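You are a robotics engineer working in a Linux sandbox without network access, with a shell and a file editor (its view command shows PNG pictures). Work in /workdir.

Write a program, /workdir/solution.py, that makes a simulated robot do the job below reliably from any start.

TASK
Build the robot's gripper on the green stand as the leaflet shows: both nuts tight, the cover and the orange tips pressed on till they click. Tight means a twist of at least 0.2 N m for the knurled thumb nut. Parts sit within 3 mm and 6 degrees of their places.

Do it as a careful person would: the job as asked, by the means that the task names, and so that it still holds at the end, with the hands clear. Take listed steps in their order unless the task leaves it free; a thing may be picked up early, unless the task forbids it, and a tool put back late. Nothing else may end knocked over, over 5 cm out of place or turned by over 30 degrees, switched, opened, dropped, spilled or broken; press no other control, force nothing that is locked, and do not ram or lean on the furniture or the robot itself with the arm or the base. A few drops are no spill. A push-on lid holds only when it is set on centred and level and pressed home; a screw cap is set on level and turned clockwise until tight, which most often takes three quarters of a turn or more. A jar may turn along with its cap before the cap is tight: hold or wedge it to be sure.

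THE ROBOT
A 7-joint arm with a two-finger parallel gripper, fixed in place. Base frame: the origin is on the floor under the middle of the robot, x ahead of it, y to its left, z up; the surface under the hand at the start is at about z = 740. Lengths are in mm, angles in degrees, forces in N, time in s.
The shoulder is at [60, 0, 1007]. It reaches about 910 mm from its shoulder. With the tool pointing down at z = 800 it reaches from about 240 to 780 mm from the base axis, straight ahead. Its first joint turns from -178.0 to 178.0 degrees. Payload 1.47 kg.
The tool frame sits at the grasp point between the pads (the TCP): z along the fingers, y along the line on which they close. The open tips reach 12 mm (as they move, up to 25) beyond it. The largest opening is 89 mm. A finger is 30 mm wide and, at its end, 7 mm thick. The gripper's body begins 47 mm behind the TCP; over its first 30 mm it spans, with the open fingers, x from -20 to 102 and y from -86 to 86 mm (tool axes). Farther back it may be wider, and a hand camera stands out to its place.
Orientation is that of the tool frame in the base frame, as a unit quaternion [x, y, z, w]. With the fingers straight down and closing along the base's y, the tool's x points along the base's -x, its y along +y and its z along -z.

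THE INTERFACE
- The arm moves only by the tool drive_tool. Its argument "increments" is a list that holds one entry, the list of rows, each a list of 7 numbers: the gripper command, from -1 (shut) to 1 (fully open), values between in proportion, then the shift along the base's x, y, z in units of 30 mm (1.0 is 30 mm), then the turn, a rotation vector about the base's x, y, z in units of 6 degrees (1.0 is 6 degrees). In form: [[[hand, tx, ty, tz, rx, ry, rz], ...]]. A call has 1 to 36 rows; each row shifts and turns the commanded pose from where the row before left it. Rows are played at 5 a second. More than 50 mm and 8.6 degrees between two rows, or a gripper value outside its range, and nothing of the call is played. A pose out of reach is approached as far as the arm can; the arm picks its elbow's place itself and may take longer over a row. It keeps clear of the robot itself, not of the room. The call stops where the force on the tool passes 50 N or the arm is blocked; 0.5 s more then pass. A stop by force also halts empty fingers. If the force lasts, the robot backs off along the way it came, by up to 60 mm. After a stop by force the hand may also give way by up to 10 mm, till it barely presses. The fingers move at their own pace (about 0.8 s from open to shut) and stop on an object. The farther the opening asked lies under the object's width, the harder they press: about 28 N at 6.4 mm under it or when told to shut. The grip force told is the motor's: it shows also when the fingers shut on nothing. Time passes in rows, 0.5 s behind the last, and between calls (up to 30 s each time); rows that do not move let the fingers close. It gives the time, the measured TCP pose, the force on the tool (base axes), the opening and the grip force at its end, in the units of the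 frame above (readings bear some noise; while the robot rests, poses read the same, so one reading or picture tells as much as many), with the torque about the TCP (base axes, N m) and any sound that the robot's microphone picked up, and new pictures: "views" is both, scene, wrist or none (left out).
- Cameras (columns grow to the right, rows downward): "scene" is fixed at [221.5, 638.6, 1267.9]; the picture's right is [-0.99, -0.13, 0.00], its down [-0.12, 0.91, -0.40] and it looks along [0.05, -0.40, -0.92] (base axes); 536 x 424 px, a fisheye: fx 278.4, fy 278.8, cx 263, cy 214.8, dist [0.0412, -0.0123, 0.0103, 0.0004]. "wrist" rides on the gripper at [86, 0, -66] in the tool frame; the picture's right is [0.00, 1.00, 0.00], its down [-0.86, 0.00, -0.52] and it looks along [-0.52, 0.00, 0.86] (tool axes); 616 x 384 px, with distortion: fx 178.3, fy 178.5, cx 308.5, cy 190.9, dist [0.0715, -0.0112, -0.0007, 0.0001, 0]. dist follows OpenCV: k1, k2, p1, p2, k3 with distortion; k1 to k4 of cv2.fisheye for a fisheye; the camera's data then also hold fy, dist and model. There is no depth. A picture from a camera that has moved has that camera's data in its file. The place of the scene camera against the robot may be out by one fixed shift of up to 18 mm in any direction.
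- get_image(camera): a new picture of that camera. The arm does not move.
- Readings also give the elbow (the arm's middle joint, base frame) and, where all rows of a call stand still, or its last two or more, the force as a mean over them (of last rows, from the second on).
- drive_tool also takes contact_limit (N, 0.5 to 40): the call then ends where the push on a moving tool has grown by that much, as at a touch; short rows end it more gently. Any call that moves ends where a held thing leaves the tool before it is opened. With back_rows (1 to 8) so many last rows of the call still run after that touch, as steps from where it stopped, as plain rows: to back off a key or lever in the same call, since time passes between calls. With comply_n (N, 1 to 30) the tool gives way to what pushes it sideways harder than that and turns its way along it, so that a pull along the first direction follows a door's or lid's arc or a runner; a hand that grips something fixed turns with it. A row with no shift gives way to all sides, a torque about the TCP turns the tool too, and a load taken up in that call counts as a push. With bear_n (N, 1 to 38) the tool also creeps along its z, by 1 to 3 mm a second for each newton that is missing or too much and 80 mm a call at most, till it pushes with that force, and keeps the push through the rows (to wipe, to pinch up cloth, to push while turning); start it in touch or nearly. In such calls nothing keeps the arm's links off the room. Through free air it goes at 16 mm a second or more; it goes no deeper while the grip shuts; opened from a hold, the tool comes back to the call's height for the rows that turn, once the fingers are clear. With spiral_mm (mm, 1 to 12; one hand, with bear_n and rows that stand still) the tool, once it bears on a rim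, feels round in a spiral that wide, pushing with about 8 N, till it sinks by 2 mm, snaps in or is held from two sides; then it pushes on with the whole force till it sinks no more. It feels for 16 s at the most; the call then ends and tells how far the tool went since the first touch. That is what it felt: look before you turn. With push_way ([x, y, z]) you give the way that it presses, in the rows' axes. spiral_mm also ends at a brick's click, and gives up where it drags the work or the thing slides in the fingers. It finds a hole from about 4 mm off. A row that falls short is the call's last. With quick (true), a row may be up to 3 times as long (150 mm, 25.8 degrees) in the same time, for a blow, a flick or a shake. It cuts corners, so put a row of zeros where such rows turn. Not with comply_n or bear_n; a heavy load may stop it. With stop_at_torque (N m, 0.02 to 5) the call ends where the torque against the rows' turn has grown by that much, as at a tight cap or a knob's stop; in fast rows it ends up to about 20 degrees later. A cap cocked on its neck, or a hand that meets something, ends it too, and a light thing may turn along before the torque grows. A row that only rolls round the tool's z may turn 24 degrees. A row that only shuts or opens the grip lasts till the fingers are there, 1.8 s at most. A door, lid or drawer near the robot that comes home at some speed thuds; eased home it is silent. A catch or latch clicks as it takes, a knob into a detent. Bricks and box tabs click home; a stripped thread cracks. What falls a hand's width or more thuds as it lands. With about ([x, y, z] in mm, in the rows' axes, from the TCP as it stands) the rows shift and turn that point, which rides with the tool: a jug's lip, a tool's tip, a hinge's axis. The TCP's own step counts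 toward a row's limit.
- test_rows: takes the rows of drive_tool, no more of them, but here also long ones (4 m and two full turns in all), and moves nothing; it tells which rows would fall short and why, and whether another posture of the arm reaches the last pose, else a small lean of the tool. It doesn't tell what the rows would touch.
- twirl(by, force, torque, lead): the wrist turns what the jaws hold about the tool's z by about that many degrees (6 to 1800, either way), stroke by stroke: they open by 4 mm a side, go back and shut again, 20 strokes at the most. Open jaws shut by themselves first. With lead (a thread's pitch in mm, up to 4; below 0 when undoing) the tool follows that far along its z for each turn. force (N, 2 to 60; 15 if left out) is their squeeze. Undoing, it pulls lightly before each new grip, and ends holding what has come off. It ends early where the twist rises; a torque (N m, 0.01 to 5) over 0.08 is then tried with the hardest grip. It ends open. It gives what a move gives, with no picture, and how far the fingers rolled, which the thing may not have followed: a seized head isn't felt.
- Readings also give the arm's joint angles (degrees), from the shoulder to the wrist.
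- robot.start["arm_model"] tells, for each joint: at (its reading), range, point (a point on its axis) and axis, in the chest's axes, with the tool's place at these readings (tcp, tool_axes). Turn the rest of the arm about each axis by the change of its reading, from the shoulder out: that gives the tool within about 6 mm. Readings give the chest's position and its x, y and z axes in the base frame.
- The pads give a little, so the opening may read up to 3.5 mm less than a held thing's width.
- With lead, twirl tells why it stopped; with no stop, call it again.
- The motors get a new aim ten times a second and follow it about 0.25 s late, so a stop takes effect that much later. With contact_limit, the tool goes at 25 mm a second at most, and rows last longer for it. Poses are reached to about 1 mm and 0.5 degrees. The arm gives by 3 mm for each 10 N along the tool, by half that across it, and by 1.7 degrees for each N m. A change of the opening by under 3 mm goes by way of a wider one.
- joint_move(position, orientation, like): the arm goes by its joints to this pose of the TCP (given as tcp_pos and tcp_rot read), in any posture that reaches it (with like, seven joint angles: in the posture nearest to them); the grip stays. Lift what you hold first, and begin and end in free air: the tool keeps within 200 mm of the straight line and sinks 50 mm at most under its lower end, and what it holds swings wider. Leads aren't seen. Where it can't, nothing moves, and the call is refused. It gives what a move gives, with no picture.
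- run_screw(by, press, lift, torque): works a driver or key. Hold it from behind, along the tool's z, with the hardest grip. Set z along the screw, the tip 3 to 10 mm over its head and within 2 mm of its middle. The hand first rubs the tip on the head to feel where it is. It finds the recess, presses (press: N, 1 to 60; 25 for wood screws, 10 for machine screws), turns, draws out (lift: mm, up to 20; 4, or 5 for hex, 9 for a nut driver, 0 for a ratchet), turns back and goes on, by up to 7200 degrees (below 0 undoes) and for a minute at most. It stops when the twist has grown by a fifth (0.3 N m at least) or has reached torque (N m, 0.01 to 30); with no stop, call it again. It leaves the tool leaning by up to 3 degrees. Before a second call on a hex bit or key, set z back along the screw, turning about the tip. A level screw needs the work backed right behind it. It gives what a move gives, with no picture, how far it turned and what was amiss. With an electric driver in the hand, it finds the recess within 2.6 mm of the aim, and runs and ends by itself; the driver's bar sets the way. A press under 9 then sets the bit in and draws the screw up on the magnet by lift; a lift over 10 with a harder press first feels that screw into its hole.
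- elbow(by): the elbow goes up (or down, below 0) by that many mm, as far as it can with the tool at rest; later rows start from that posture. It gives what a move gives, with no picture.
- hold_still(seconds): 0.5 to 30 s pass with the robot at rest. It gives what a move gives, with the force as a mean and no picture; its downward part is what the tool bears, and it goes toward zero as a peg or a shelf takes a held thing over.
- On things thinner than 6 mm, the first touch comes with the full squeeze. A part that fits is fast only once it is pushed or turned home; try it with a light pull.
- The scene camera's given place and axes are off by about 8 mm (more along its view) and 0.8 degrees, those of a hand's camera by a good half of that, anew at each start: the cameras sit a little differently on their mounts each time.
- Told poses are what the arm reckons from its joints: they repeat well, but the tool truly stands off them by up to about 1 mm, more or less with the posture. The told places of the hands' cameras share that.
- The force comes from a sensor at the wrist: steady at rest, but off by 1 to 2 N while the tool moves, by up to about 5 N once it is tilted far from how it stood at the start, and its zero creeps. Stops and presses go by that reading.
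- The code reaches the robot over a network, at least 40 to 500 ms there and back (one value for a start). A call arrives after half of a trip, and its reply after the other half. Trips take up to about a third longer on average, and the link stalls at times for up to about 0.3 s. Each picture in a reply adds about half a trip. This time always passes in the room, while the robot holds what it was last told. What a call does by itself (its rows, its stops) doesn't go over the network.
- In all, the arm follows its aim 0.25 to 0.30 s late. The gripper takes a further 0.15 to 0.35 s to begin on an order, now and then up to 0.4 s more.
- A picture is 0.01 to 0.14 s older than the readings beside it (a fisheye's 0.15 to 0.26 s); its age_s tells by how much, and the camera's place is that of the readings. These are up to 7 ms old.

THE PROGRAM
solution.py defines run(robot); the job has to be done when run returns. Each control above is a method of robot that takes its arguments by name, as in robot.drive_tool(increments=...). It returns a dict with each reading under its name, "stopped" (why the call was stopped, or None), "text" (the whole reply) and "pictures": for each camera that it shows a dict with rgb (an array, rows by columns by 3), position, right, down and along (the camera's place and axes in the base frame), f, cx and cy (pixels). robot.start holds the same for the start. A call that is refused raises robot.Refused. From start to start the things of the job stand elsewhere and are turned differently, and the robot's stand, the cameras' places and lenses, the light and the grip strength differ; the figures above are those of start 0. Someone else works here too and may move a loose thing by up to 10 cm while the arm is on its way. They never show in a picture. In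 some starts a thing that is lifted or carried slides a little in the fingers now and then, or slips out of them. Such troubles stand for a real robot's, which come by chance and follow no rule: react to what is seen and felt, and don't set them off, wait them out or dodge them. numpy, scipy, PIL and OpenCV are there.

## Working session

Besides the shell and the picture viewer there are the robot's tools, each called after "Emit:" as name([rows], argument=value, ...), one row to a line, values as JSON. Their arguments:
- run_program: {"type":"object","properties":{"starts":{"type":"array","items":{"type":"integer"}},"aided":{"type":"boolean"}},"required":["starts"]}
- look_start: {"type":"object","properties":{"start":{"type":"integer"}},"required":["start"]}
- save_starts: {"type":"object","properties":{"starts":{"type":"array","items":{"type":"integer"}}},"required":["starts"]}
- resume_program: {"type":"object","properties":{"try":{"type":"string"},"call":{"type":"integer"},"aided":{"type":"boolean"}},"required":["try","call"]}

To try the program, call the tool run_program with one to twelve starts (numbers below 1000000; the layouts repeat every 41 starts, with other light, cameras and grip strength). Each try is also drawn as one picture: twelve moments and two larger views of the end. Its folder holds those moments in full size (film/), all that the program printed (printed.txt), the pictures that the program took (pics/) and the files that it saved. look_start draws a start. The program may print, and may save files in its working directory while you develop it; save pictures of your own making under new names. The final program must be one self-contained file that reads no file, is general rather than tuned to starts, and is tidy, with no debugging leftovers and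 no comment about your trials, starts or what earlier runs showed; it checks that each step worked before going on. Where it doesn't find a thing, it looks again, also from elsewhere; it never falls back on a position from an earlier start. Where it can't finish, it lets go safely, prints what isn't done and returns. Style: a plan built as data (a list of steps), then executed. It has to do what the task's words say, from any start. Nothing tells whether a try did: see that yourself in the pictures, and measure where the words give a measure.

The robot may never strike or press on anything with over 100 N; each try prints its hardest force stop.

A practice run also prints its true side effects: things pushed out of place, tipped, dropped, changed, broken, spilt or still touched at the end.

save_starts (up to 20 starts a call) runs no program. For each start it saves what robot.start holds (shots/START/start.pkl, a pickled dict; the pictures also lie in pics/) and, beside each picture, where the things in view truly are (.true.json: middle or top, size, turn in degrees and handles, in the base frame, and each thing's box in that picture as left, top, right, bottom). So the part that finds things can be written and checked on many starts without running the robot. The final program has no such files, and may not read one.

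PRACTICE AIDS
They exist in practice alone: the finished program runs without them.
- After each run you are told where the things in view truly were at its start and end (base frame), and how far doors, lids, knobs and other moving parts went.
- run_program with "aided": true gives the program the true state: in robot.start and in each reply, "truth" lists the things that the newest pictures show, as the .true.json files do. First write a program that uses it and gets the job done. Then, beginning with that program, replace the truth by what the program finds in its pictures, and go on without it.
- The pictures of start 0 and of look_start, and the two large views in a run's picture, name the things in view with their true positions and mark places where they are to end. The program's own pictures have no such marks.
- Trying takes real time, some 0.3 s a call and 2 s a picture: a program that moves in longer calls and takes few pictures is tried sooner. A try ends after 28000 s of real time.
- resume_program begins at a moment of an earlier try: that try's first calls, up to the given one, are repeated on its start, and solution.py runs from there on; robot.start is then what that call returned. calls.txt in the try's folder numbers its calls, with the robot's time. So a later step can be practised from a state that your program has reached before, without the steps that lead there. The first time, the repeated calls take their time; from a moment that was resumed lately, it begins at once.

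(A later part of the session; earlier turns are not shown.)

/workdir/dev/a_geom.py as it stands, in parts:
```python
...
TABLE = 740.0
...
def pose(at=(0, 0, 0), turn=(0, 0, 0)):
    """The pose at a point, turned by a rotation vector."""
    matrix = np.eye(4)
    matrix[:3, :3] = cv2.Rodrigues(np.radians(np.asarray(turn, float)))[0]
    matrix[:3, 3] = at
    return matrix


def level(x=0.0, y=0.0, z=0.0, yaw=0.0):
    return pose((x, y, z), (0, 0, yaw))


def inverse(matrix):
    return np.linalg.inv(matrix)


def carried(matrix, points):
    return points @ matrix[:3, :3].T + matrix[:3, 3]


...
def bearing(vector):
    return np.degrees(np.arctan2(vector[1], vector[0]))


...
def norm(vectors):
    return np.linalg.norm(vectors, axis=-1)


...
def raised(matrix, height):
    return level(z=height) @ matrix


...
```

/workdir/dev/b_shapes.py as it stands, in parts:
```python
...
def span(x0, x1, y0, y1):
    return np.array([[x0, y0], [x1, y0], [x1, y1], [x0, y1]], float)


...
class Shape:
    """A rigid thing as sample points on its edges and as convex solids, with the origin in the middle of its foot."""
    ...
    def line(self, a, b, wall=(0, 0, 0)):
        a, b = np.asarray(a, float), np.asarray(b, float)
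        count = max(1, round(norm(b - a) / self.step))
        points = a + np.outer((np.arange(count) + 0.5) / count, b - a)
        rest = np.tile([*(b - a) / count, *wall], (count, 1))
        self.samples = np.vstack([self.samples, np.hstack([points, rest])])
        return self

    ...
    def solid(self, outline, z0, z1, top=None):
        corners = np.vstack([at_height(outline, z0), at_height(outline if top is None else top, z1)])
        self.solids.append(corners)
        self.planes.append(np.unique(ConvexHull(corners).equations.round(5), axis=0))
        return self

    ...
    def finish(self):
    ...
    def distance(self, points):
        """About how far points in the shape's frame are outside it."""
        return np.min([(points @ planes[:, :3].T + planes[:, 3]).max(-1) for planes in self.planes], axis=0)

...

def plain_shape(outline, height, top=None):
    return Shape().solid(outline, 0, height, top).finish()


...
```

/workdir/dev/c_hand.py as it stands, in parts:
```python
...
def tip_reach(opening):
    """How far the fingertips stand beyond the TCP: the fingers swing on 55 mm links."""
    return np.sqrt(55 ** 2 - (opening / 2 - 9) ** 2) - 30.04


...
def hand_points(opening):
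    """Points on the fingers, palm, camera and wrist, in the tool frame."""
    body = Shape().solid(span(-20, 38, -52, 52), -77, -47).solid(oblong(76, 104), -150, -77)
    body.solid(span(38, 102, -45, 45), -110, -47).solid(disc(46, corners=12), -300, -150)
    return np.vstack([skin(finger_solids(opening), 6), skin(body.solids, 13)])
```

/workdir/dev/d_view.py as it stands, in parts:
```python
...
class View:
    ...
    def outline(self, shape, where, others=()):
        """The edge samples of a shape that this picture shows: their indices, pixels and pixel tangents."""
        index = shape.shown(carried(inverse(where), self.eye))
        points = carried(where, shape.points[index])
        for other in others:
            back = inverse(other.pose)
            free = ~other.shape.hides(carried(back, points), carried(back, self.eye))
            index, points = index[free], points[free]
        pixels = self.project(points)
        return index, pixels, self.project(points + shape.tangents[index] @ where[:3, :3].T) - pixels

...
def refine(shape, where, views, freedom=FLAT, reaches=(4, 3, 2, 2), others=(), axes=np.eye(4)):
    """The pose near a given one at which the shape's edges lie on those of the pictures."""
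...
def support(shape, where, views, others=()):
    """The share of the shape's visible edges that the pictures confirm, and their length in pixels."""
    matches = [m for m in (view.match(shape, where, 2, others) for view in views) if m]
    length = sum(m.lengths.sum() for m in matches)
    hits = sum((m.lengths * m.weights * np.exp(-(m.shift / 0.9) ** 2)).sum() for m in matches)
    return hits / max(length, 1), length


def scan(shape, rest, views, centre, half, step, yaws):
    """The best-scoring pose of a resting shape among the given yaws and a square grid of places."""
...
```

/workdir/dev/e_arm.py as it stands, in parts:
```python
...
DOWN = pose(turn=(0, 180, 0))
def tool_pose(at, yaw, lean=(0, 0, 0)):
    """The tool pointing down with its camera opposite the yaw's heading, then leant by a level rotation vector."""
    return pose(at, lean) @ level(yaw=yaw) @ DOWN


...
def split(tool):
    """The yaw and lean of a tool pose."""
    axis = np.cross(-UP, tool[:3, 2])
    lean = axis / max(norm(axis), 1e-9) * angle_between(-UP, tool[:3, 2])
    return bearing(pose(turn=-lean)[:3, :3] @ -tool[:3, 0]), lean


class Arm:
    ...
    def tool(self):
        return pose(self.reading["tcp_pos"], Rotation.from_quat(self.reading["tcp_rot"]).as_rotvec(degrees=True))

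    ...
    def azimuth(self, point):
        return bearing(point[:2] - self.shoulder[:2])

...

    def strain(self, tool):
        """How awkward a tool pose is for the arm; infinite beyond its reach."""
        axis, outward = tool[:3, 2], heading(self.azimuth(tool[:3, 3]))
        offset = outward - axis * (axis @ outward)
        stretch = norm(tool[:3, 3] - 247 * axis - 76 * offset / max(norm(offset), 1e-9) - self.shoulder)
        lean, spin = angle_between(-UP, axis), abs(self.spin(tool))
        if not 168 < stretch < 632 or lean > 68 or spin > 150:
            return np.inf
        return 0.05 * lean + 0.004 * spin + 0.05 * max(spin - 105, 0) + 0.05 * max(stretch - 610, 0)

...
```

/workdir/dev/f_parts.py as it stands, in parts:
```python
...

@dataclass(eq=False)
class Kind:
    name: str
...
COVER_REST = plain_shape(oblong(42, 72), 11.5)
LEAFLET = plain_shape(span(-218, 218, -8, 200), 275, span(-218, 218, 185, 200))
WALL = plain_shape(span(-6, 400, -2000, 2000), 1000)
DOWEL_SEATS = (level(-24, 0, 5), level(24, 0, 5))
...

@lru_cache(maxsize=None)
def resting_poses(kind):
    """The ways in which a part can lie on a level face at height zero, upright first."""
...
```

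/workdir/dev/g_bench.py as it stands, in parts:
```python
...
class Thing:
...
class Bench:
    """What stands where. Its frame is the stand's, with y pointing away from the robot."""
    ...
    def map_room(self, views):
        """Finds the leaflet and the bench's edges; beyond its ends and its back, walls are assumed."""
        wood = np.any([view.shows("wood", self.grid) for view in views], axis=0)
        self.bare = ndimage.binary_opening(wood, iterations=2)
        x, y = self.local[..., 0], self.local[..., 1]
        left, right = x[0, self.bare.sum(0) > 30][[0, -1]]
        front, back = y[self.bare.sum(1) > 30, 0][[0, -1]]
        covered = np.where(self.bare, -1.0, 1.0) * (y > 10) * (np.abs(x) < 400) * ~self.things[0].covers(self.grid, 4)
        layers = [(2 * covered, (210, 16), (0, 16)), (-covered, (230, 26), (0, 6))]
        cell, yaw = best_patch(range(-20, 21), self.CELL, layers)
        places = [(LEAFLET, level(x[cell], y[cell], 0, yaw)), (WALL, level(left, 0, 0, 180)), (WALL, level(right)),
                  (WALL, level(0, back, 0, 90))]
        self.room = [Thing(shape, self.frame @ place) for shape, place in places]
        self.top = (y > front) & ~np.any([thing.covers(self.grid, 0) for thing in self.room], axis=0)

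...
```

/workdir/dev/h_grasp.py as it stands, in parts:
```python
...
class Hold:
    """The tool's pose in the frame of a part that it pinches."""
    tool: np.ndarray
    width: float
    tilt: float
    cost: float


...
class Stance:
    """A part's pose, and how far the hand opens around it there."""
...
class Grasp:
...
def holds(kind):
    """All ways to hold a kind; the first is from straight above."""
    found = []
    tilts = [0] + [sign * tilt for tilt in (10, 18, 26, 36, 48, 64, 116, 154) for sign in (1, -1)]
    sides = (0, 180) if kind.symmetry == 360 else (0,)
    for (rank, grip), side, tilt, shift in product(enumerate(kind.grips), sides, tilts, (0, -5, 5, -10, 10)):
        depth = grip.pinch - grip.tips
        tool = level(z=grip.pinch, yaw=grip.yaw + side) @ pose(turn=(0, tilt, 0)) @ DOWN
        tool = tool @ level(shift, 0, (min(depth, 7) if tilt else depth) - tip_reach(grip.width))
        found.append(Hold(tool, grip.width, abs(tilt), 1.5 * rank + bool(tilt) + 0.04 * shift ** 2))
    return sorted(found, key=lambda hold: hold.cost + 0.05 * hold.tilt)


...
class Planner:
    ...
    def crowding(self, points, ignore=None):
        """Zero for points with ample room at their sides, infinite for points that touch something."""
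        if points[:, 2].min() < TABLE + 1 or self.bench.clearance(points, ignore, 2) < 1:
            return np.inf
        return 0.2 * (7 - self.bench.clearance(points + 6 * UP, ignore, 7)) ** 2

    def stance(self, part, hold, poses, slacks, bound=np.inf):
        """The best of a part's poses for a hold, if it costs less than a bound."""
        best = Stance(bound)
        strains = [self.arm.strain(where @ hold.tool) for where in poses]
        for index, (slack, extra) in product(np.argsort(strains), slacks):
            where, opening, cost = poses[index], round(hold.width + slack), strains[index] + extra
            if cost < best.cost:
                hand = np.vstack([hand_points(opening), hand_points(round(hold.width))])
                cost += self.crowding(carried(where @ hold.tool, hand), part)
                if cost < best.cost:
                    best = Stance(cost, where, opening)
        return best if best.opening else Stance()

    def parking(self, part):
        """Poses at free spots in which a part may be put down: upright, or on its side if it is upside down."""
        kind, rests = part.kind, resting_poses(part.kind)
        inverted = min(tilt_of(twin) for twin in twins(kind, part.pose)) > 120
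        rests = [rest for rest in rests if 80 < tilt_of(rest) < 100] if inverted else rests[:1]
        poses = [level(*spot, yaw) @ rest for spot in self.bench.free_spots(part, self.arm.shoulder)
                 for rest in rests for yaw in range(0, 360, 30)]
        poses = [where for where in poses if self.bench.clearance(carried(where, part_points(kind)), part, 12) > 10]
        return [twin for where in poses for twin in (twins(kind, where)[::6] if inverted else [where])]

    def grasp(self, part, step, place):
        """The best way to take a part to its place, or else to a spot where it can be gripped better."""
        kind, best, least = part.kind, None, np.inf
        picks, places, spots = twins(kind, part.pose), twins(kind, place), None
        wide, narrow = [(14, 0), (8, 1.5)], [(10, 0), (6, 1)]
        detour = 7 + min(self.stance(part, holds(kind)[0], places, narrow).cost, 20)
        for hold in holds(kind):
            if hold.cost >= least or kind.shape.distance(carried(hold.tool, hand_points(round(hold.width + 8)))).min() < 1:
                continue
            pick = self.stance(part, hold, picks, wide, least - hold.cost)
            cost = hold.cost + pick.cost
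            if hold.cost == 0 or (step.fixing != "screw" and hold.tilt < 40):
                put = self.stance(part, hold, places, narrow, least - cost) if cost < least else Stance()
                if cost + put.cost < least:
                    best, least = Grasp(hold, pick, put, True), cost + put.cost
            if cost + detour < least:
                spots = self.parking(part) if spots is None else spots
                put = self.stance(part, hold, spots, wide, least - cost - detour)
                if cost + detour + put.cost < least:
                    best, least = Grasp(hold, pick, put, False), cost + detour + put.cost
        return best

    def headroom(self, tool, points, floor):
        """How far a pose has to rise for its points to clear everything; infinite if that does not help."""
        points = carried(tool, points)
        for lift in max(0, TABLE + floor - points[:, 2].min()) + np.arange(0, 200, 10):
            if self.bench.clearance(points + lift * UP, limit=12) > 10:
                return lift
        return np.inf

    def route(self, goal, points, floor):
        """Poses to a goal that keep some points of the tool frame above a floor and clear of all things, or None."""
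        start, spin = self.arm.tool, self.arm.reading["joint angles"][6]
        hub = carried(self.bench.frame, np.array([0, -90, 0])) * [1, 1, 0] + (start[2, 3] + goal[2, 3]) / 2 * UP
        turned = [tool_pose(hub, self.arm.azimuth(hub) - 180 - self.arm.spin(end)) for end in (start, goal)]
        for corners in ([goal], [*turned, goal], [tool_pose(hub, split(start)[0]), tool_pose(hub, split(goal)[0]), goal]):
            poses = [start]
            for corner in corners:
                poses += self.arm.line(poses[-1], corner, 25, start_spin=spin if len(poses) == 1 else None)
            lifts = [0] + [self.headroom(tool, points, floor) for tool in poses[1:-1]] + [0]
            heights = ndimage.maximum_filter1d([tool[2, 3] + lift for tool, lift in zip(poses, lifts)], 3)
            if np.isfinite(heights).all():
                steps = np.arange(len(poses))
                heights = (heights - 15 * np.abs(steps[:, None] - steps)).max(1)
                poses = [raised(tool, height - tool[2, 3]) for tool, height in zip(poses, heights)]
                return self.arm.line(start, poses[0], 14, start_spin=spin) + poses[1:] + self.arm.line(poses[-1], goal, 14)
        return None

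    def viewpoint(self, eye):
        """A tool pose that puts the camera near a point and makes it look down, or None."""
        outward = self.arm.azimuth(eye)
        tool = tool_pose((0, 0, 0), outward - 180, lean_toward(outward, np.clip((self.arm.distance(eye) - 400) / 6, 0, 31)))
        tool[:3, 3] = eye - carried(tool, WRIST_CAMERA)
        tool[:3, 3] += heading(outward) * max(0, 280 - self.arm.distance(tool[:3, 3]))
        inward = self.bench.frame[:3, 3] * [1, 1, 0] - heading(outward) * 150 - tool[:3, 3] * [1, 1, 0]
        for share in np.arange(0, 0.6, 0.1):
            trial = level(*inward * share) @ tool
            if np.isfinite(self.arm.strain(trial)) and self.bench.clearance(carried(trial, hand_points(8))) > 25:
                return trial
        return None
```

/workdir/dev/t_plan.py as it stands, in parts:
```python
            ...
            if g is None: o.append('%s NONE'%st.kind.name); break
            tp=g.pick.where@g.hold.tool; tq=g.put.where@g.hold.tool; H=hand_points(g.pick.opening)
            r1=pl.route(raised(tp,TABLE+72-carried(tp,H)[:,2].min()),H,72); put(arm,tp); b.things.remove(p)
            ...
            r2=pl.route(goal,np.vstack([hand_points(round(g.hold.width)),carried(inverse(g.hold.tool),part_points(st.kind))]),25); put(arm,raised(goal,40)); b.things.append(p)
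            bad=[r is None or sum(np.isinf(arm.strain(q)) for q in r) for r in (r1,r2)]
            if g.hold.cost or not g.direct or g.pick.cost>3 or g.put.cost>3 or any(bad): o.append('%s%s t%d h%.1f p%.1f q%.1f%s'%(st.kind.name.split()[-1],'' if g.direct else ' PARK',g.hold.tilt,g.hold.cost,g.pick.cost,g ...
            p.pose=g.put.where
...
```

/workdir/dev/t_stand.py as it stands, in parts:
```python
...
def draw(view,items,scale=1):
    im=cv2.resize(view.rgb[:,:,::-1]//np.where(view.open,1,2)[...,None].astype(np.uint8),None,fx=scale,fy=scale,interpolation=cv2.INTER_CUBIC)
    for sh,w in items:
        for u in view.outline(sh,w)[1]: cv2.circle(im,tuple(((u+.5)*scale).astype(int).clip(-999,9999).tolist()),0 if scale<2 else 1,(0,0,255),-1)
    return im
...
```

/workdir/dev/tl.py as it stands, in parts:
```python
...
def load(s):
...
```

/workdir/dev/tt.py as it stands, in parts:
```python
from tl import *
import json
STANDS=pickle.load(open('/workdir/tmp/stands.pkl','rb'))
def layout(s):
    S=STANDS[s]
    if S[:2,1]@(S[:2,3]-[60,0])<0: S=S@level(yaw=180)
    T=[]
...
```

View /workdir/tmp/a.png

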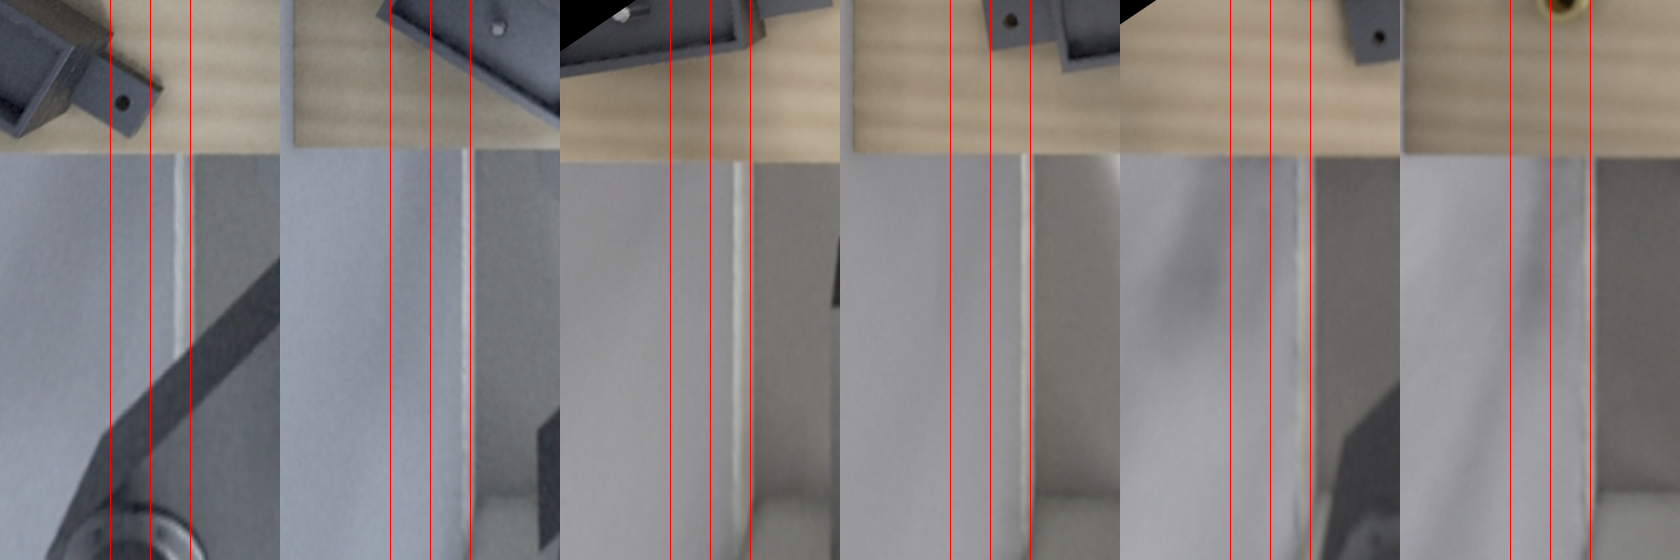

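```bash
cd /workdir/dev; python - <<'E'
s=open('b_shapes.py').read()
s=s.replace('''def plain_shape''','''def leaflet_shape():
    shape = Shape(8).solid(span(-212, 212, -2, 196), 0, 275, span(-218, 218, 184, 200))
    corners = [(-210, 190, 265), (-210, 0, 1), (210, 0, 1), (210, 190, 265)]
    for a, b in zip(corners, corners[1:]):
        shape.line(a, b)
    return shape.finish()


def plain_shape''')
open('b_shapes.py','w').write(s)
s=open('f_parts.py').read()
s=s.replace("plain_shape(span(-218, 218, -8, 200), 275, span(-218, 218, 185, 200))","leaflet_shape()")
s=s.replace("plain_shape(span(-6, 400, -2000, 2000), 1000)","plain_shape(span(2, 400, -2000, 2000), 1000, span(-28, 400, -2000, 2000))")
open('f_parts.py','w').write(s)
s=open('g_bench.py').read()
s=s.replace('''        places = [(LEAFLET, level(x[cell], y[cell], 0, yaw)), (WALL, level(left, 0, 0, 180)), (WALL, level(right)),
                  (WALL, level(0, back, 0, 90))]
        self.room = [Thing(shape, self.frame @ place) for shape, place in places]
''','''        leaflet = scan(LEAFLET, level(z=TABLE), views, self.grid[cell], 24, 2, bearing(self.frame[:, 0]) + yaw + np.arange(-2, 2.1))[1]
        walls = (level(left, 0, 0, 180), level(right), level(0, back, 0, 90))
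        self.room = [Thing(LEAFLET, refine(LEAFLET, leaflet, views))] + [Thing(WALL, self.frame @ wall) for wall in walls]
''')
open('g_bench.py','w').write(s)
s=open('h_grasp.py').read()
s=s.replace('''    """The tool's pose in the frame of a part that it pinches."""
    tool: np.ndarray
''','''    """The tool's pose in the frame of a part: as it comes, and once the pads have squared the part up."""
    approach: np.ndarray
    tool: np.ndarray
''')
a=s.index('    for (rank, grip), side'); b=s.index('@lru_cache(maxsize=None)\ndef part_points')
s=s[:a]+'''    shifts, skews = (0, -5, 5, -10, 10), (0, -10, 10, -20, 20)
    for (rank, grip), side, tilt, shift, skew in product(enumerate(kind.grips), sides, tilts, shifts, skews):
        depth = grip.pinch - grip.tips
        pinch = level(z=grip.pinch, yaw=grip.yaw + side) @ pose(turn=(0, tilt, 0)) @ DOWN
        back = level(shift, 0, (min(depth, 7) if tilt else depth) - tip_reach(grip.width))
        lean = pose(turn=(skew, 0, 0)) @ level(z=np.tan(np.radians(abs(skew))) * grip.width / 4)
        cost = 1.5 * rank + bool(tilt) + 0.04 * shift ** 2 + 0.8 * abs(skew)
        found.append(Hold(pinch @ lean @ back, pinch @ back, grip.width, abs(tilt), cost))
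    return sorted(found, key=lambda hold: hold.cost + 0.05 * hold.tilt)


'''+s[b:]
a=s.index('    def stance'); b=s.index('    def parking')
s=s[:a]+'''    def stance(self, part, tool, width, poses, slacks, bound=np.inf):
        """The best of a part's poses for a tool pose in its frame, if it costs less than a bound."""
        best = Stance(bound)
        strains = [self.arm.strain(where @ tool) for where in poses] if bound > 0 else []
        for index, (slack, extra) in product(np.argsort(strains), slacks):
            where, opening, cost = poses[index], round(width + slack), strains[index] + extra
            if cost < best.cost and part.shape.distance(carried(tool, hand_points(opening))).min() > 1:
                hand = np.vstack([hand_points(opening), hand_points(round(width))])
                cost += self.crowding(carried(where @ tool, hand), part)
                if cost < best.cost:
                    best = Stance(cost, where, opening)
        return best if best.opening else Stance()

'''+s[b:]
a=s.index('        wide, narrow'); b=s.index('    def headroom')
s=s[:a]+'''        plain = holds(kind)[0]
        detour = 7 + min(self.stance(part, plain.tool, plain.width, places, LEAVING).cost, 20)
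        for hold in holds(kind):
            pick = self.stance(part, hold.approach, hold.width, picks, COMING, least - hold.cost)
            cost = hold.cost + pick.cost
            if cost >= least:
                continue
            if hold is plain or (step.fixing != "screw" and hold.tilt < 40 and np.allclose(hold.approach, hold.tool)):
                put = self.stance(part, hold.tool, hold.width, places, LEAVING, least - cost)
                if put.opening:
                    best, least = Grasp(hold, pick, put, True), cost + put.cost
            if cost + detour < least:
                spots = self.parking(part) if spots is None else spots
                put = self.stance(part, hold.tool, hold.width, spots, LEAVING, least - cost - detour)
                if put.opening:
                    best, least = Grasp(hold, pick, put, False), cost + detour + put.cost
        return best

'''+s[b:]
s=s.replace('''@dataclass(eq=False)
class Hold''','''COMING = ((14, 0), (8, 1.5), (28, 2))       # how much wider than a part the hand opens, and what that costs
LEAVING = ((10, 0), (6, 1))


@dataclass(eq=False)
class Hold''')
open('h_grasp.py','w').write(s)
s=open('t_plan.py').read()
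s=s.replace("tp=g.pick.where@g.hold.tool","tp=g.pick.where@g.hold.approach")
open('t_plan.py','w').write(s)
E
cat > /tmp/x.py <<'E'
import sys; sys.path.insert(0,'/workdir/dev')
from t_det import *
for s in (1,14,23,27,30,34):
    D,V,S,P,T=load(s); V=V[1:]; b=Bench(S); t=[t for t in T if 'leaflet' in t['name']][0]; q=level(*t['centre'][:2],740,t['yaw'])@level(0,-96.5); o=[]
    for vs in (V[:6],V):
        b.map_room(vs); e=inverse(q)@b.room[0].pose; o.append((e[:2,3].round(1).tolist(),round(bearing(e[:,0]),1)))
    print(s,o)
E
export OMP_NUM_THREADS=1 OPENBLAS_NUM_THREADS=1
(python /tmp/x.py > /tmp/o1 2>&1;  timeout 500 python t_plan.py 3 2 >> /tmp/o1 2>&1 & timeout 500 python t_plan.py 29 17 32 > /tmp/o2 2>&1; wait; cat /tmp/o1 /tmp/o2)
```

```text
1 [([15.0, -32.8], np.float64(-2.9)), ([-1.0, -32.8], np.float64(-2.9))]
14 [([11.2, -31.9], np.float64(-0.7)), ([-0.8, -31.9], np.float64(-2.7))]
23 [([17.1, -33.7], np.float64(-1.9)), ([1.1, -34.2], np.float64(-1.9))]
27 [([17.0, -33.8], np.float64(-0.9)), ([-6.7, -29.7], np.float64(-1.9))]
30 [([16.2, -23.3], np.float64(-1.8)), ([20.2, -23.4], np.float64(-1.8))]
34 [([39.9, -22.7], np.float64(-0.8)), ([23.9, -22.8], np.float64(-2.8))]
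3 9s nut PARK t64 h1.0 p3.4 q3.2 | finger t18 h5.0 p1.5 q1.3 | tip t0 h0.0 p0.3 q3.7 | tip t0 h0.0 p0.8 q3.7
2 7s ring t18 h5.0 p1.0 q1.2 | housing t36 h1.0 p1.8 q2.1 | tip t0 h0.0 p0.1 q3.7 | tip t0 h0.0 p0.4 q3.7
29 4s housing PARK t26 h9.0 p2.2 q1.3 | finger t0 h1.0 p0.2 q0.3 | tip t0 h0.0 p0.3 q3.7 | tip t0 h0.0 p0.0 q3.7
17 39s nut PARK t18 h5.0 p4.3 q0.9 | tip t0 h1.0 p0.0 q3.7 | tip t0 h0.0 p0.0 q3.7
32 13s ring PARK t64 h9.0 p4.7 q3.2 | nut PARK t36 h1.0 p2.0 q1.8 | pinion t0 h0.0 p4.3 q0.3 | tip t0 h0.0 p0.1 q3.7 | tip t0 h1.0 p3.3 q3.7
```

```bash
cd /workdir/dev; python - <<'E'
s=open('b_shapes.py').read()
s=s.replace("span(-212, 212, -2, 196), 0, 275, span(-218, 218, 184, 200))","span(-210, 210, 0, 193), 0, 265, span(-210, 210, 186, 193))")
s=s.replace("[(-210, 190, 265), (-210, 0, 1), (210, 0, 1), (210, 190, 265)]","[(-210, 186, 265), (-210, 0, 0), (210, 0, 0), (210, 186, 265)]")
open('b_shapes.py','w').write(s)
E
cat > /tmp/x.py <<'E'
import sys; sys.path.insert(0,'/workdir/dev')
from t_det import *
ims=[]
for s in (1,14,23,27,30,34):
    D,V,S,P,T=load(s); V=V[1:]; b=Bench(S); t=[t for t in T if 'leaflet' in t['name']][0]; q=level(*t['centre'][:2],740,t['yaw'])@level(0,-96.5); o=[]
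    for vs in (V[:6],V):
        b.map_room(vs); e=inverse(q)@b.room[0].pose; o.append((e[:2,3].round(1).tolist(),round(bearing(e[:,0]),1)))
    print(s,o)
    if s in(27,34): ims.append(np.hstack([draw(V[i],[(LEAFLET,b.room[0].pose)],1) for i in (0,8,11)]))
cv2.imwrite('../tmp/a.png',np.vstack(ims))
E
python /tmp/x.py
```

```text
1 [([-4.3, -7.4], np.float64(-3.9)), ([-1.2, -9.3], np.float64(-2.8))]
14 [([11.8, 0.7], np.float64(-0.6)), ([-10.6, -18.6], np.float64(-3.9))]
23 [([10.9, -16.8], np.float64(1.6)), ([-9.3, -19.2], np.float64(0.8))]
27 [([12.6, -9.5], np.float64(3.8)), ([-7.1, -2.2], np.float64(-1.5))]
30 [([-13.9, -1.1], np.float64(-0.7)), ([-2.9, -15.2], np.float64(0.3))]
34 [([-0.4, -16.2], np.float64(2.2)), ([0.0, -8.7], np.float64(-3.2))]
```

View /workdir/tmp/a.png

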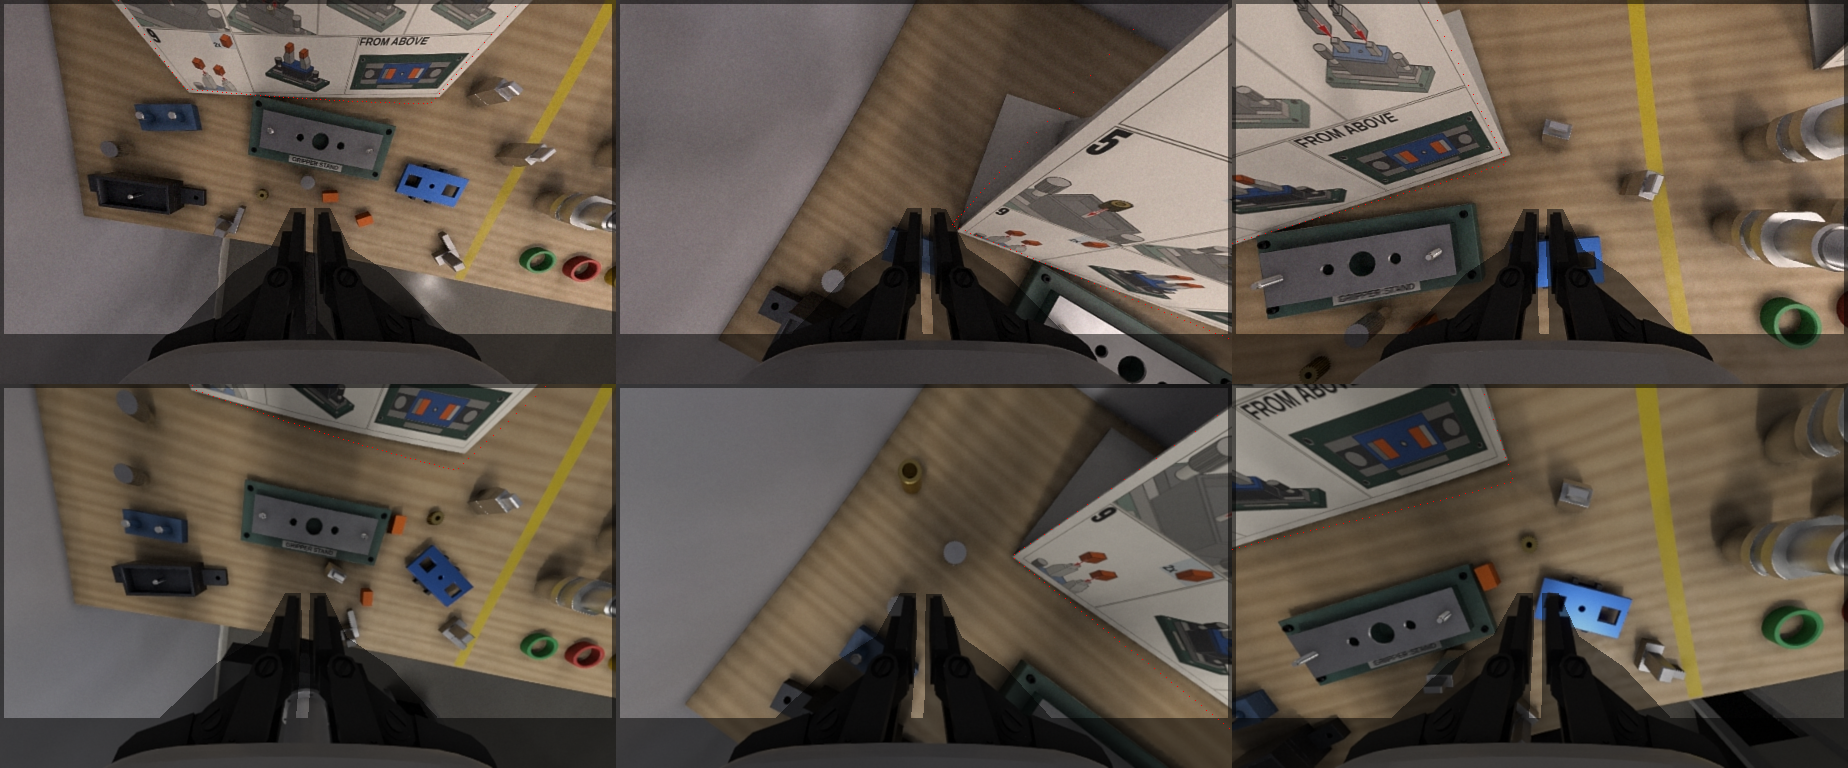

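```bash
cd /workdir/dev; cat > /tmp/x.py <<'E'
import sys; sys.path.insert(0,'/workdir/dev')
from t_det import *
ys=np.arange(100,200,4); y0s=np.arange(-6,9,2); A=np.zeros((len(y0s),len(ys)))
for s in (14,23,27,34):
    D,V,S,P,T=load(s); V=V[1:]; t=[t for t in T if 'leaflet' in t['name']][0]; q=level(*t['centre'][:2],740,t['yaw'])@level(0,-96.5)
    for i,y0 in enumerate(y0s):
      for j,y in enumerate(ys):
        sh=Shape(8).solid(span(-2,2,100,102),0,1)
        for x in (-210,210): sh.line((x,y0,0),(x,y,265))
        sh.finish(); A[i,j]+=support(sh,q,V)[0]
print(ys); print((A*25).round().astype(int))
E
python /tmp/x.py
```

```text
[100 104 108 112 116 120 124 128 132 136 140 144 148 152 156 160 164 168
 172 176 180 184 188 192 196]
[[ 9 10 11  9 10  9 10 10  9  9 10 12 18 27 34 32 35 37 35 32 30 29 28 27
  26]
 [11 10 11 10 12 13 13 14 14 17 21 27 38 41 37 36 37 36 32 29 27 27 26 26
  25]
 [15 17 16 17 18 19 21 23 25 29 34 39 41 36 31 33 34 29 26 26 25 24 24 23
  23]
 [17 19 18 20 21 22 23 26 29 31 33 32 30 28 27 30 28 24 24 23 23 22 22 21
  19]
 [20 20 20 22 21 22 23 26 27 28 27 27 25 24 28 28 24 23 22 22 22 21 20 19
  18]
 [20 20 20 20 21 21 23 25 26 26 26 27 26 28 28 23 23 24 24 22 21 20 18 18
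  18]
 [21 21 21 21 21 22 24 24 25 26 26 26 28 26 25 24 24 23 21 20 19 20 19 18
  16]
 [20 22 22 20 22 23 25 25 25 26 27 26 27 25 23 24 22 23 20 20 20 19 17 16
  15]]
```

```bash
cd /workdir/dev; python - <<'E'
s=open('b_shapes.py').read()
s=s.replace("span(-210, 210, 0, 193), 0, 265, span(-210, 210, 186, 193))","span(-210, 210, 0, 195), 0, 265, span(-210, 210, 150, 160))")
s=s.replace("[(-210, 186, 265), (-210, 0, 0), (210, 0, 0), (210, 186, 265)]","[(-210, 150, 265), (-210, 0, 0), (210, 0, 0), (210, 150, 265)]")
open('b_shapes.py','w').write(s)
E
cat > /tmp/x.py <<'E'
import sys; sys.path.insert(0,'/workdir/dev')
from t_det import *
for s in (1,14,23,27,30,34):
    D,V,S,P,T=load(s); V=V[1:]; b=Bench(S); t=[t for t in T if 'leaflet' in t['name']][0]; q=level(*t['centre'][:2],740,t['yaw'])@level(0,-96.5); o=[]
    for vs in (V[:6],V):
        b.map_room(vs); e=inverse(q)@b.room[0].pose; o.append((e[:2,3].round(1).tolist(),round(bearing(e[:,0]),1)))
    print(s,o)
E
export OMP_NUM_THREADS=1 OPENBLAS_NUM_THREADS=1
(python /tmp/x.py > /tmp/o1 2>&1;  timeout 500 python t_plan.py 3 18 6 38 >> /tmp/o1 2>&1 & timeout 500 python t_plan.py 27 32 35 > /tmp/o2 2>&1; wait; cat /tmp/o1 /tmp/o2); grep -h -i -A1 "heard" ../runs/01[34]_start24/printed.txt | head -5; head -c 600 ../runs/014_start24/calls.txt
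```

```text
1 [([14.1, -9.9], np.float64(-3.1)), ([1.4, -21.2], np.float64(-2.5))]
14 [([-5.7, -13.1], np.float64(1.4)), ([-7.6, -16.1], np.float64(1.2))]
23 [([14.1, -16.6], np.float64(1.7)), ([2.3, -23.0], np.float64(-0.5))]
27 [([6.3, 0.8], np.float64(0.6)), ([-4.1, -14.0], np.float64(-2.3))]
30 [([-12.4, 2.0], np.float64(0.5)), ([6.8, -20.8], np.float64(-2.2))]
34 [([-11.5, -11.4], np.float64(-1.4)), ([-12.1, -21.8], np.float64(0.7))]
3 10s nut PARK t64 h1.0 p3.4 q3.2 | finger t26 h5.0 p2.8 q2.1 | tip t0 h0.0 p0.3 q3.7 | tip t10 h1.0 p2.2 q4.4
18 6s nut PARK t10 h1.0 p1.0 q0.5 | pinion PARK t18 h5.0 p0.9 q0.9 | jaw t0 h1.5 p0.3 q0.1 | finger t18 h1.0 p2.9 q1.2 ROUTE[np.int64(6), np.int64(4)] | tip t0 h0.0 p0.1 q3.6 | tip t0 h1.5 p0.2 q3.4
6 9s nut PARK t26 h1.0 p1.6 q1.3 | nut PARK t48 h1.0 p3.5 q2.4 | pinion t0 h1.0 p1.4 q5.4 | tip t0 h1.5 p0.2 q3.4 | tip t0 h0.0 p0.0 q3.7
38 4s pin t10 h1.0 p1.1 q0.5 | pin t0 h0.0 p1.0 q0.0 ROUTE[np.int64(2), np.int64(0)] | nut PARK t36 h1.0 p2.0 q1.8 | tip t0 h0.0 p0.3 q3.7 | orange tip NONE
27 5s pin t10 h1.0 p1.0 q0.5 | pin t10 h1.0 p0.5 q0.5 | nut PARK t10 h1.0 p0.6 q0.5 | finger t26 h1.0 p1.4 q1.6 | finger t10 h3.5 p0.5 q4.2 | tip t0 h0.0 p0.1 q3.7 | tip t0 h1.5 p0.3 q3.4
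32 13s ring PARK t64 h9.0 p4.7 q3.2 | nut PARK t36 h1.0 p2.0 q1.8 | pinion t0 h0.0 p4.3 q0.3 | tip t0 h0.0 p0.1 q3.7 | tip t0 h1.0 p3.3 q3.7
35 3s jaw t0 h1.5 p0.6 q0.0 | finger t0 h0.0 p1.7 q0.3 ROUTE[np.int64(2), np.int64(0)] | tip t0 h1.5 p0.3 q3.4 | tip t0 h0.0 p0.0 q3.7
lower    625.5 [489.1, 18.4, 832.9] [-0.2, 0.1, -0.2] F [1.7, -0.1, -1.7] Tz 0.0 w 56.1 27.5 heard: snap | stopped in row 18: the force on the tool changed by as much as was asked; the commanded pose now lies on the row's line, as far along as the tool got
    foot [0.8, -0.0, 70.3]
--
!!       751.2 [488.6, 48.5, 915.7] [-0.2, -0.4, -0.2] F [-1.7, -0.5, 10.8] Tz 0.0 w 0.0 22.8 heard: snap
push     751.2 [488.6, 48.5, 915.7] [-0.2, -0.4, -0.2] F [-1.7, -0.5, 10.8] Tz 0.0 w 0.0 22.8 heard: snap
1 0.8 s drive_tool
2 5.4 s drive_tool
3 6.5 s drive_tool
4 7.3 s drive_tool
5 8.1 s drive_tool
6 8.9 s drive_tool
7 9.7 s drive_tool
8 11.1 s drive_tool
9 12.1 s drive_tool
10 13.3 s drive_tool
11 14.7 s drive_tool
12 16.7 s drive_tool
13 17.8 s drive_tool
14 18.6 s drive_tool
15 19.4 s drive_tool
16 20.2 s drive_tool
17 20.9 s drive_tool
18 21.7 s drive_tool
19 24.5 s drive_tool
20 26.3 s drive_tool
21 27.9 s drive_tool
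22 29.5 s drive_tool
23 30.3 s drive_tool
24 32.3 s drive_tool
25 33.5 s drive_tool
26 34.3 s drive_tool
27 35.9 s drive_tool
28 36.9 s drive_tool
29 38.0 s drive_tool
30 39.4
```

```bash
cd /workdir/dev; python - <<'E'
s=open('d_view.py').read()
s=s.replace('''        points = carried(where, shape.points[index])
        for other in others:''','''        points = carried(where, shape.points[index])
        ahead = (points - self.eye) @ self.pose[:3, 2] > 0.4 * norm(points - self.eye)
        index, points = index[ahead], points[ahead]
        for other in others:''')
open('d_view.py','w').write(s)
s=open('e_arm.py').read()
s=s.replace('''    def strain(self, tool):
        """How awkward a tool pose is for the arm; infinite beyond its reach."""''','''    def strain(self, tool, reserve=10):
        """How awkward a tool pose is for the arm; infinite if it is not within reach by a reserve."""''')
s=s.replace("if not 168 < stretch < 632 or lean > 68 or spin > 150:","if not 158 + reserve < stretch < 638 - reserve or lean > 78 - reserve or spin > 160 - reserve:")
s=s.replace("max(stretch - 610, 0)","max(stretch - 605, 0)")
open('e_arm.py','w').write(s)
s=open('h_grasp.py').read()
a=s.index('    def route'); b=s.index('    def viewpoint')
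s=s[:a]+'''    def path(self, corners, points, floor):
        """Straight legs through some poses, raised over whatever is in the way; None if that does not help."""
        poses, spin = [self.arm.tool], self.arm.reading["joint angles"][6]
        for corner in corners:
            poses += self.arm.line(poses[-1], corner, 25, start_spin=spin if len(poses) == 1 else None)
        lifts = [0] + [self.headroom(tool, points, floor) for tool in poses[1:-1]] + [0]
        if not np.isfinite(lifts).all():
            return None
        heights = ndimage.maximum_filter1d([tool[2, 3] + lift for tool, lift in zip(poses, lifts)], 3)
        heights = (heights - 15 * np.abs(np.subtract.outer(*[range(len(poses))] * 2))).max(1)
        poses = [raised(tool, height - tool[2, 3]) for tool, height in zip(poses, heights)]
        climb = self.arm.line(self.arm.tool, poses[0], 14, start_spin=spin)
        return climb + poses[1:] + self.arm.line(poses[-1], corners[-1], 14)

    def route(self, goal, points, floor):
        """Poses to a goal that keep points of the tool frame clear and above a floor: directly, or by the stand's front."""
        ends = (self.arm.tool, goal)
        hub = carried(self.bench.frame, np.array([0, -90, 0])) * [1, 1, 0] + (ends[0] + goal)[2, 3] / 2 * UP
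        swung = [level(yaw=self.arm.azimuth(hub) - self.arm.azimuth(end[:3, 3])) @ end for end in ends]
        detours = [[], [tool_pose(hub, *split(end)) for end in swung], [tool_pose(hub, *split(end)) for end in ends],
                   [tool_pose(hub, split(end)[0]) for end in swung]]
        best, fewest = None, np.inf
        for detour in detours:
            poses = self.path(detour + [goal], points, floor)
            beyond = sum(np.isinf(self.arm.strain(tool, 0)) for tool in poses) if poses else np.inf
            if beyond < fewest:
                best, fewest = poses, beyond
            if not beyond:
                break
        return best

'''+s[b:]
open('h_grasp.py','w').write(s)
s=open('t_plan.py').read()
s=s.replace("arm.strain(q))","arm.strain(q,0))").replace("if g.hold.cost or not g.direct or g.pick.cost>3 or g.put.cost>3 or any(bad)","if g.hold.cost>4 or not g.direct or g.pick.cost>3 or g.put.cost>5 or any(bad)")
open('t_plan.py','w').write(s)
E
export OMP_NUM_THREADS=1 OPENBLAS_NUM_THREADS=1
(python /tmp/x.py > /tmp/o1 2>&1;  timeout 500 python t_plan.py `seq 0 19` >> /tmp/o1 2>&1 & timeout 500 python t_plan.py `seq 20 39` > /tmp/o2 2>&1; wait; cat /tmp/o1 /tmp/o2)
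```

```text
1 [([4.9, 2.7], np.float64(0.2)), ([-1.1, 2.1], np.float64(0.1))]
14 [([3.1, 3.2], np.float64(0.4)), ([-0.7, 2.9], np.float64(0.2))]
23 [([3.8, 1.3], np.float64(0.1)), ([-0.6, 0.9], np.float64(-0.1))]
27 [([6.1, 0.8], np.float64(0.6)), ([1.3, 0.3], np.float64(0.6))]
30 [([4.5, 2.2], np.float64(0.5)), ([0.3, 1.9], np.float64(0.3))]
34 [([3.4, 2.5], np.float64(0.2)), ([-0.1, 2.2], np.float64(0.1))]
0 4s 
1 8s nut PARK t18 h1.0 p1.4 q0.9 | pinion t0 h1.0 p0.3 q5.4
2 6s ring t18 h5.0 p1.3 q1.2
3 9s nut PARK t64 h1.0 p3.4 q3.2 | finger t26 h5.0 p2.8 q2.1
4 5s nut PARK t26 h1.0 p1.3 q1.3
5 4s nut PARK t10 h1.0 p0.7 q0.5
6 10s nut PARK t26 h1.0 p1.9 q1.3 | nut PARK t48 h2.0 p3.7 q2.4 | pinion t0 h1.0 p1.4 q5.4
7 5s pinion t0 h1.0 p1.0 q5.4
8 5s nut PARK t18 h1.0 p0.9 q0.9
9 7s nut PARK t64 h1.0 p3.3 q3.2
10 5s nut PARK t10 h1.0 p0.9 q0.5
11 6s pinion PARK t10 h5.0 p1.1 q0.5
12 5s nut PARK t10 h1.0 p0.5 q0.5 | tip t0 h1.5 p5.1 q3.4
13 3s 
14 13s nut PARK t18 h1.0 p0.9 q0.9 | pinion PARK t0 h4.0 p5.8 q0.0
15 20s nut PARK t10 h1.0 p0.5 q0.5 | pinion NONE
16 4s 
17 39s nut PARK t18 h5.0 p4.3 q0.9
18 6s nut PARK t10 h1.0 p1.3 q0.5 | pinion PARK t18 h5.0 p0.9 q0.9 | finger t26 h1.0 p3.1 q1.6
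19 7s pinion PARK t10 h5.0 p0.5 q0.5
20 7s nut PARK t18 h1.0 p0.9 q0.9 | tip t0 h5.5 p1.9 q3.4
21 5s nut PARK t36 h1.0 p2.1 q1.8
22 17s nut PARK t26 h1.0 p1.7 q1.3 | nut PARK t10 h1.0 p2.6 q0.5
23 5s nut PARK t10 h1.0 p0.5 q0.5
24 3s 
25 10s pinion PARK t0 h4.0 p5.5 q0.0
26 6s nut PARK t10 h1.0 p0.8 q0.5 | pinion PARK t10 h5.0 p0.8 q0.5 | tip t18 h2.5 p0.9 q5.5
27 5s nut PARK t10 h1.0 p0.6 q0.5
28 12s nut PARK t10 h1.0 p1.4 q0.5
29 4s housing PARK t26 h9.0 p2.5 q1.3
30 3s 
31 7s nut t0 h0.0 p3.3 q0.2 | nut PARK t18 h1.0 p0.9 q0.9 | tip t10 h5.0 p2.5 q3.9
32 14s ring PARK t64 h9.0 p4.9 q3.2 | nut PARK t36 h1.0 p2.0 q1.8 | pinion t0 h0.0 p4.3 q0.3 | tip t0 h1.0 p3.3 q3.7
33 4s 
34 6s ring t10 h2.0 p3.5 q0.8
35 3s 
36 4s nut PARK t10 h1.0 p0.7 q0.5
37 11s nut PARK t0 h1.0 p1.0 q0.0 | nut PARK t18 h1.0 p1.3 q0.9 | pinion t0 h1.0 p7.1 q5.4
38 5s nut PARK t36 h1.0 p2.0 q1.8 | orange tip NONE
39 4s 
```

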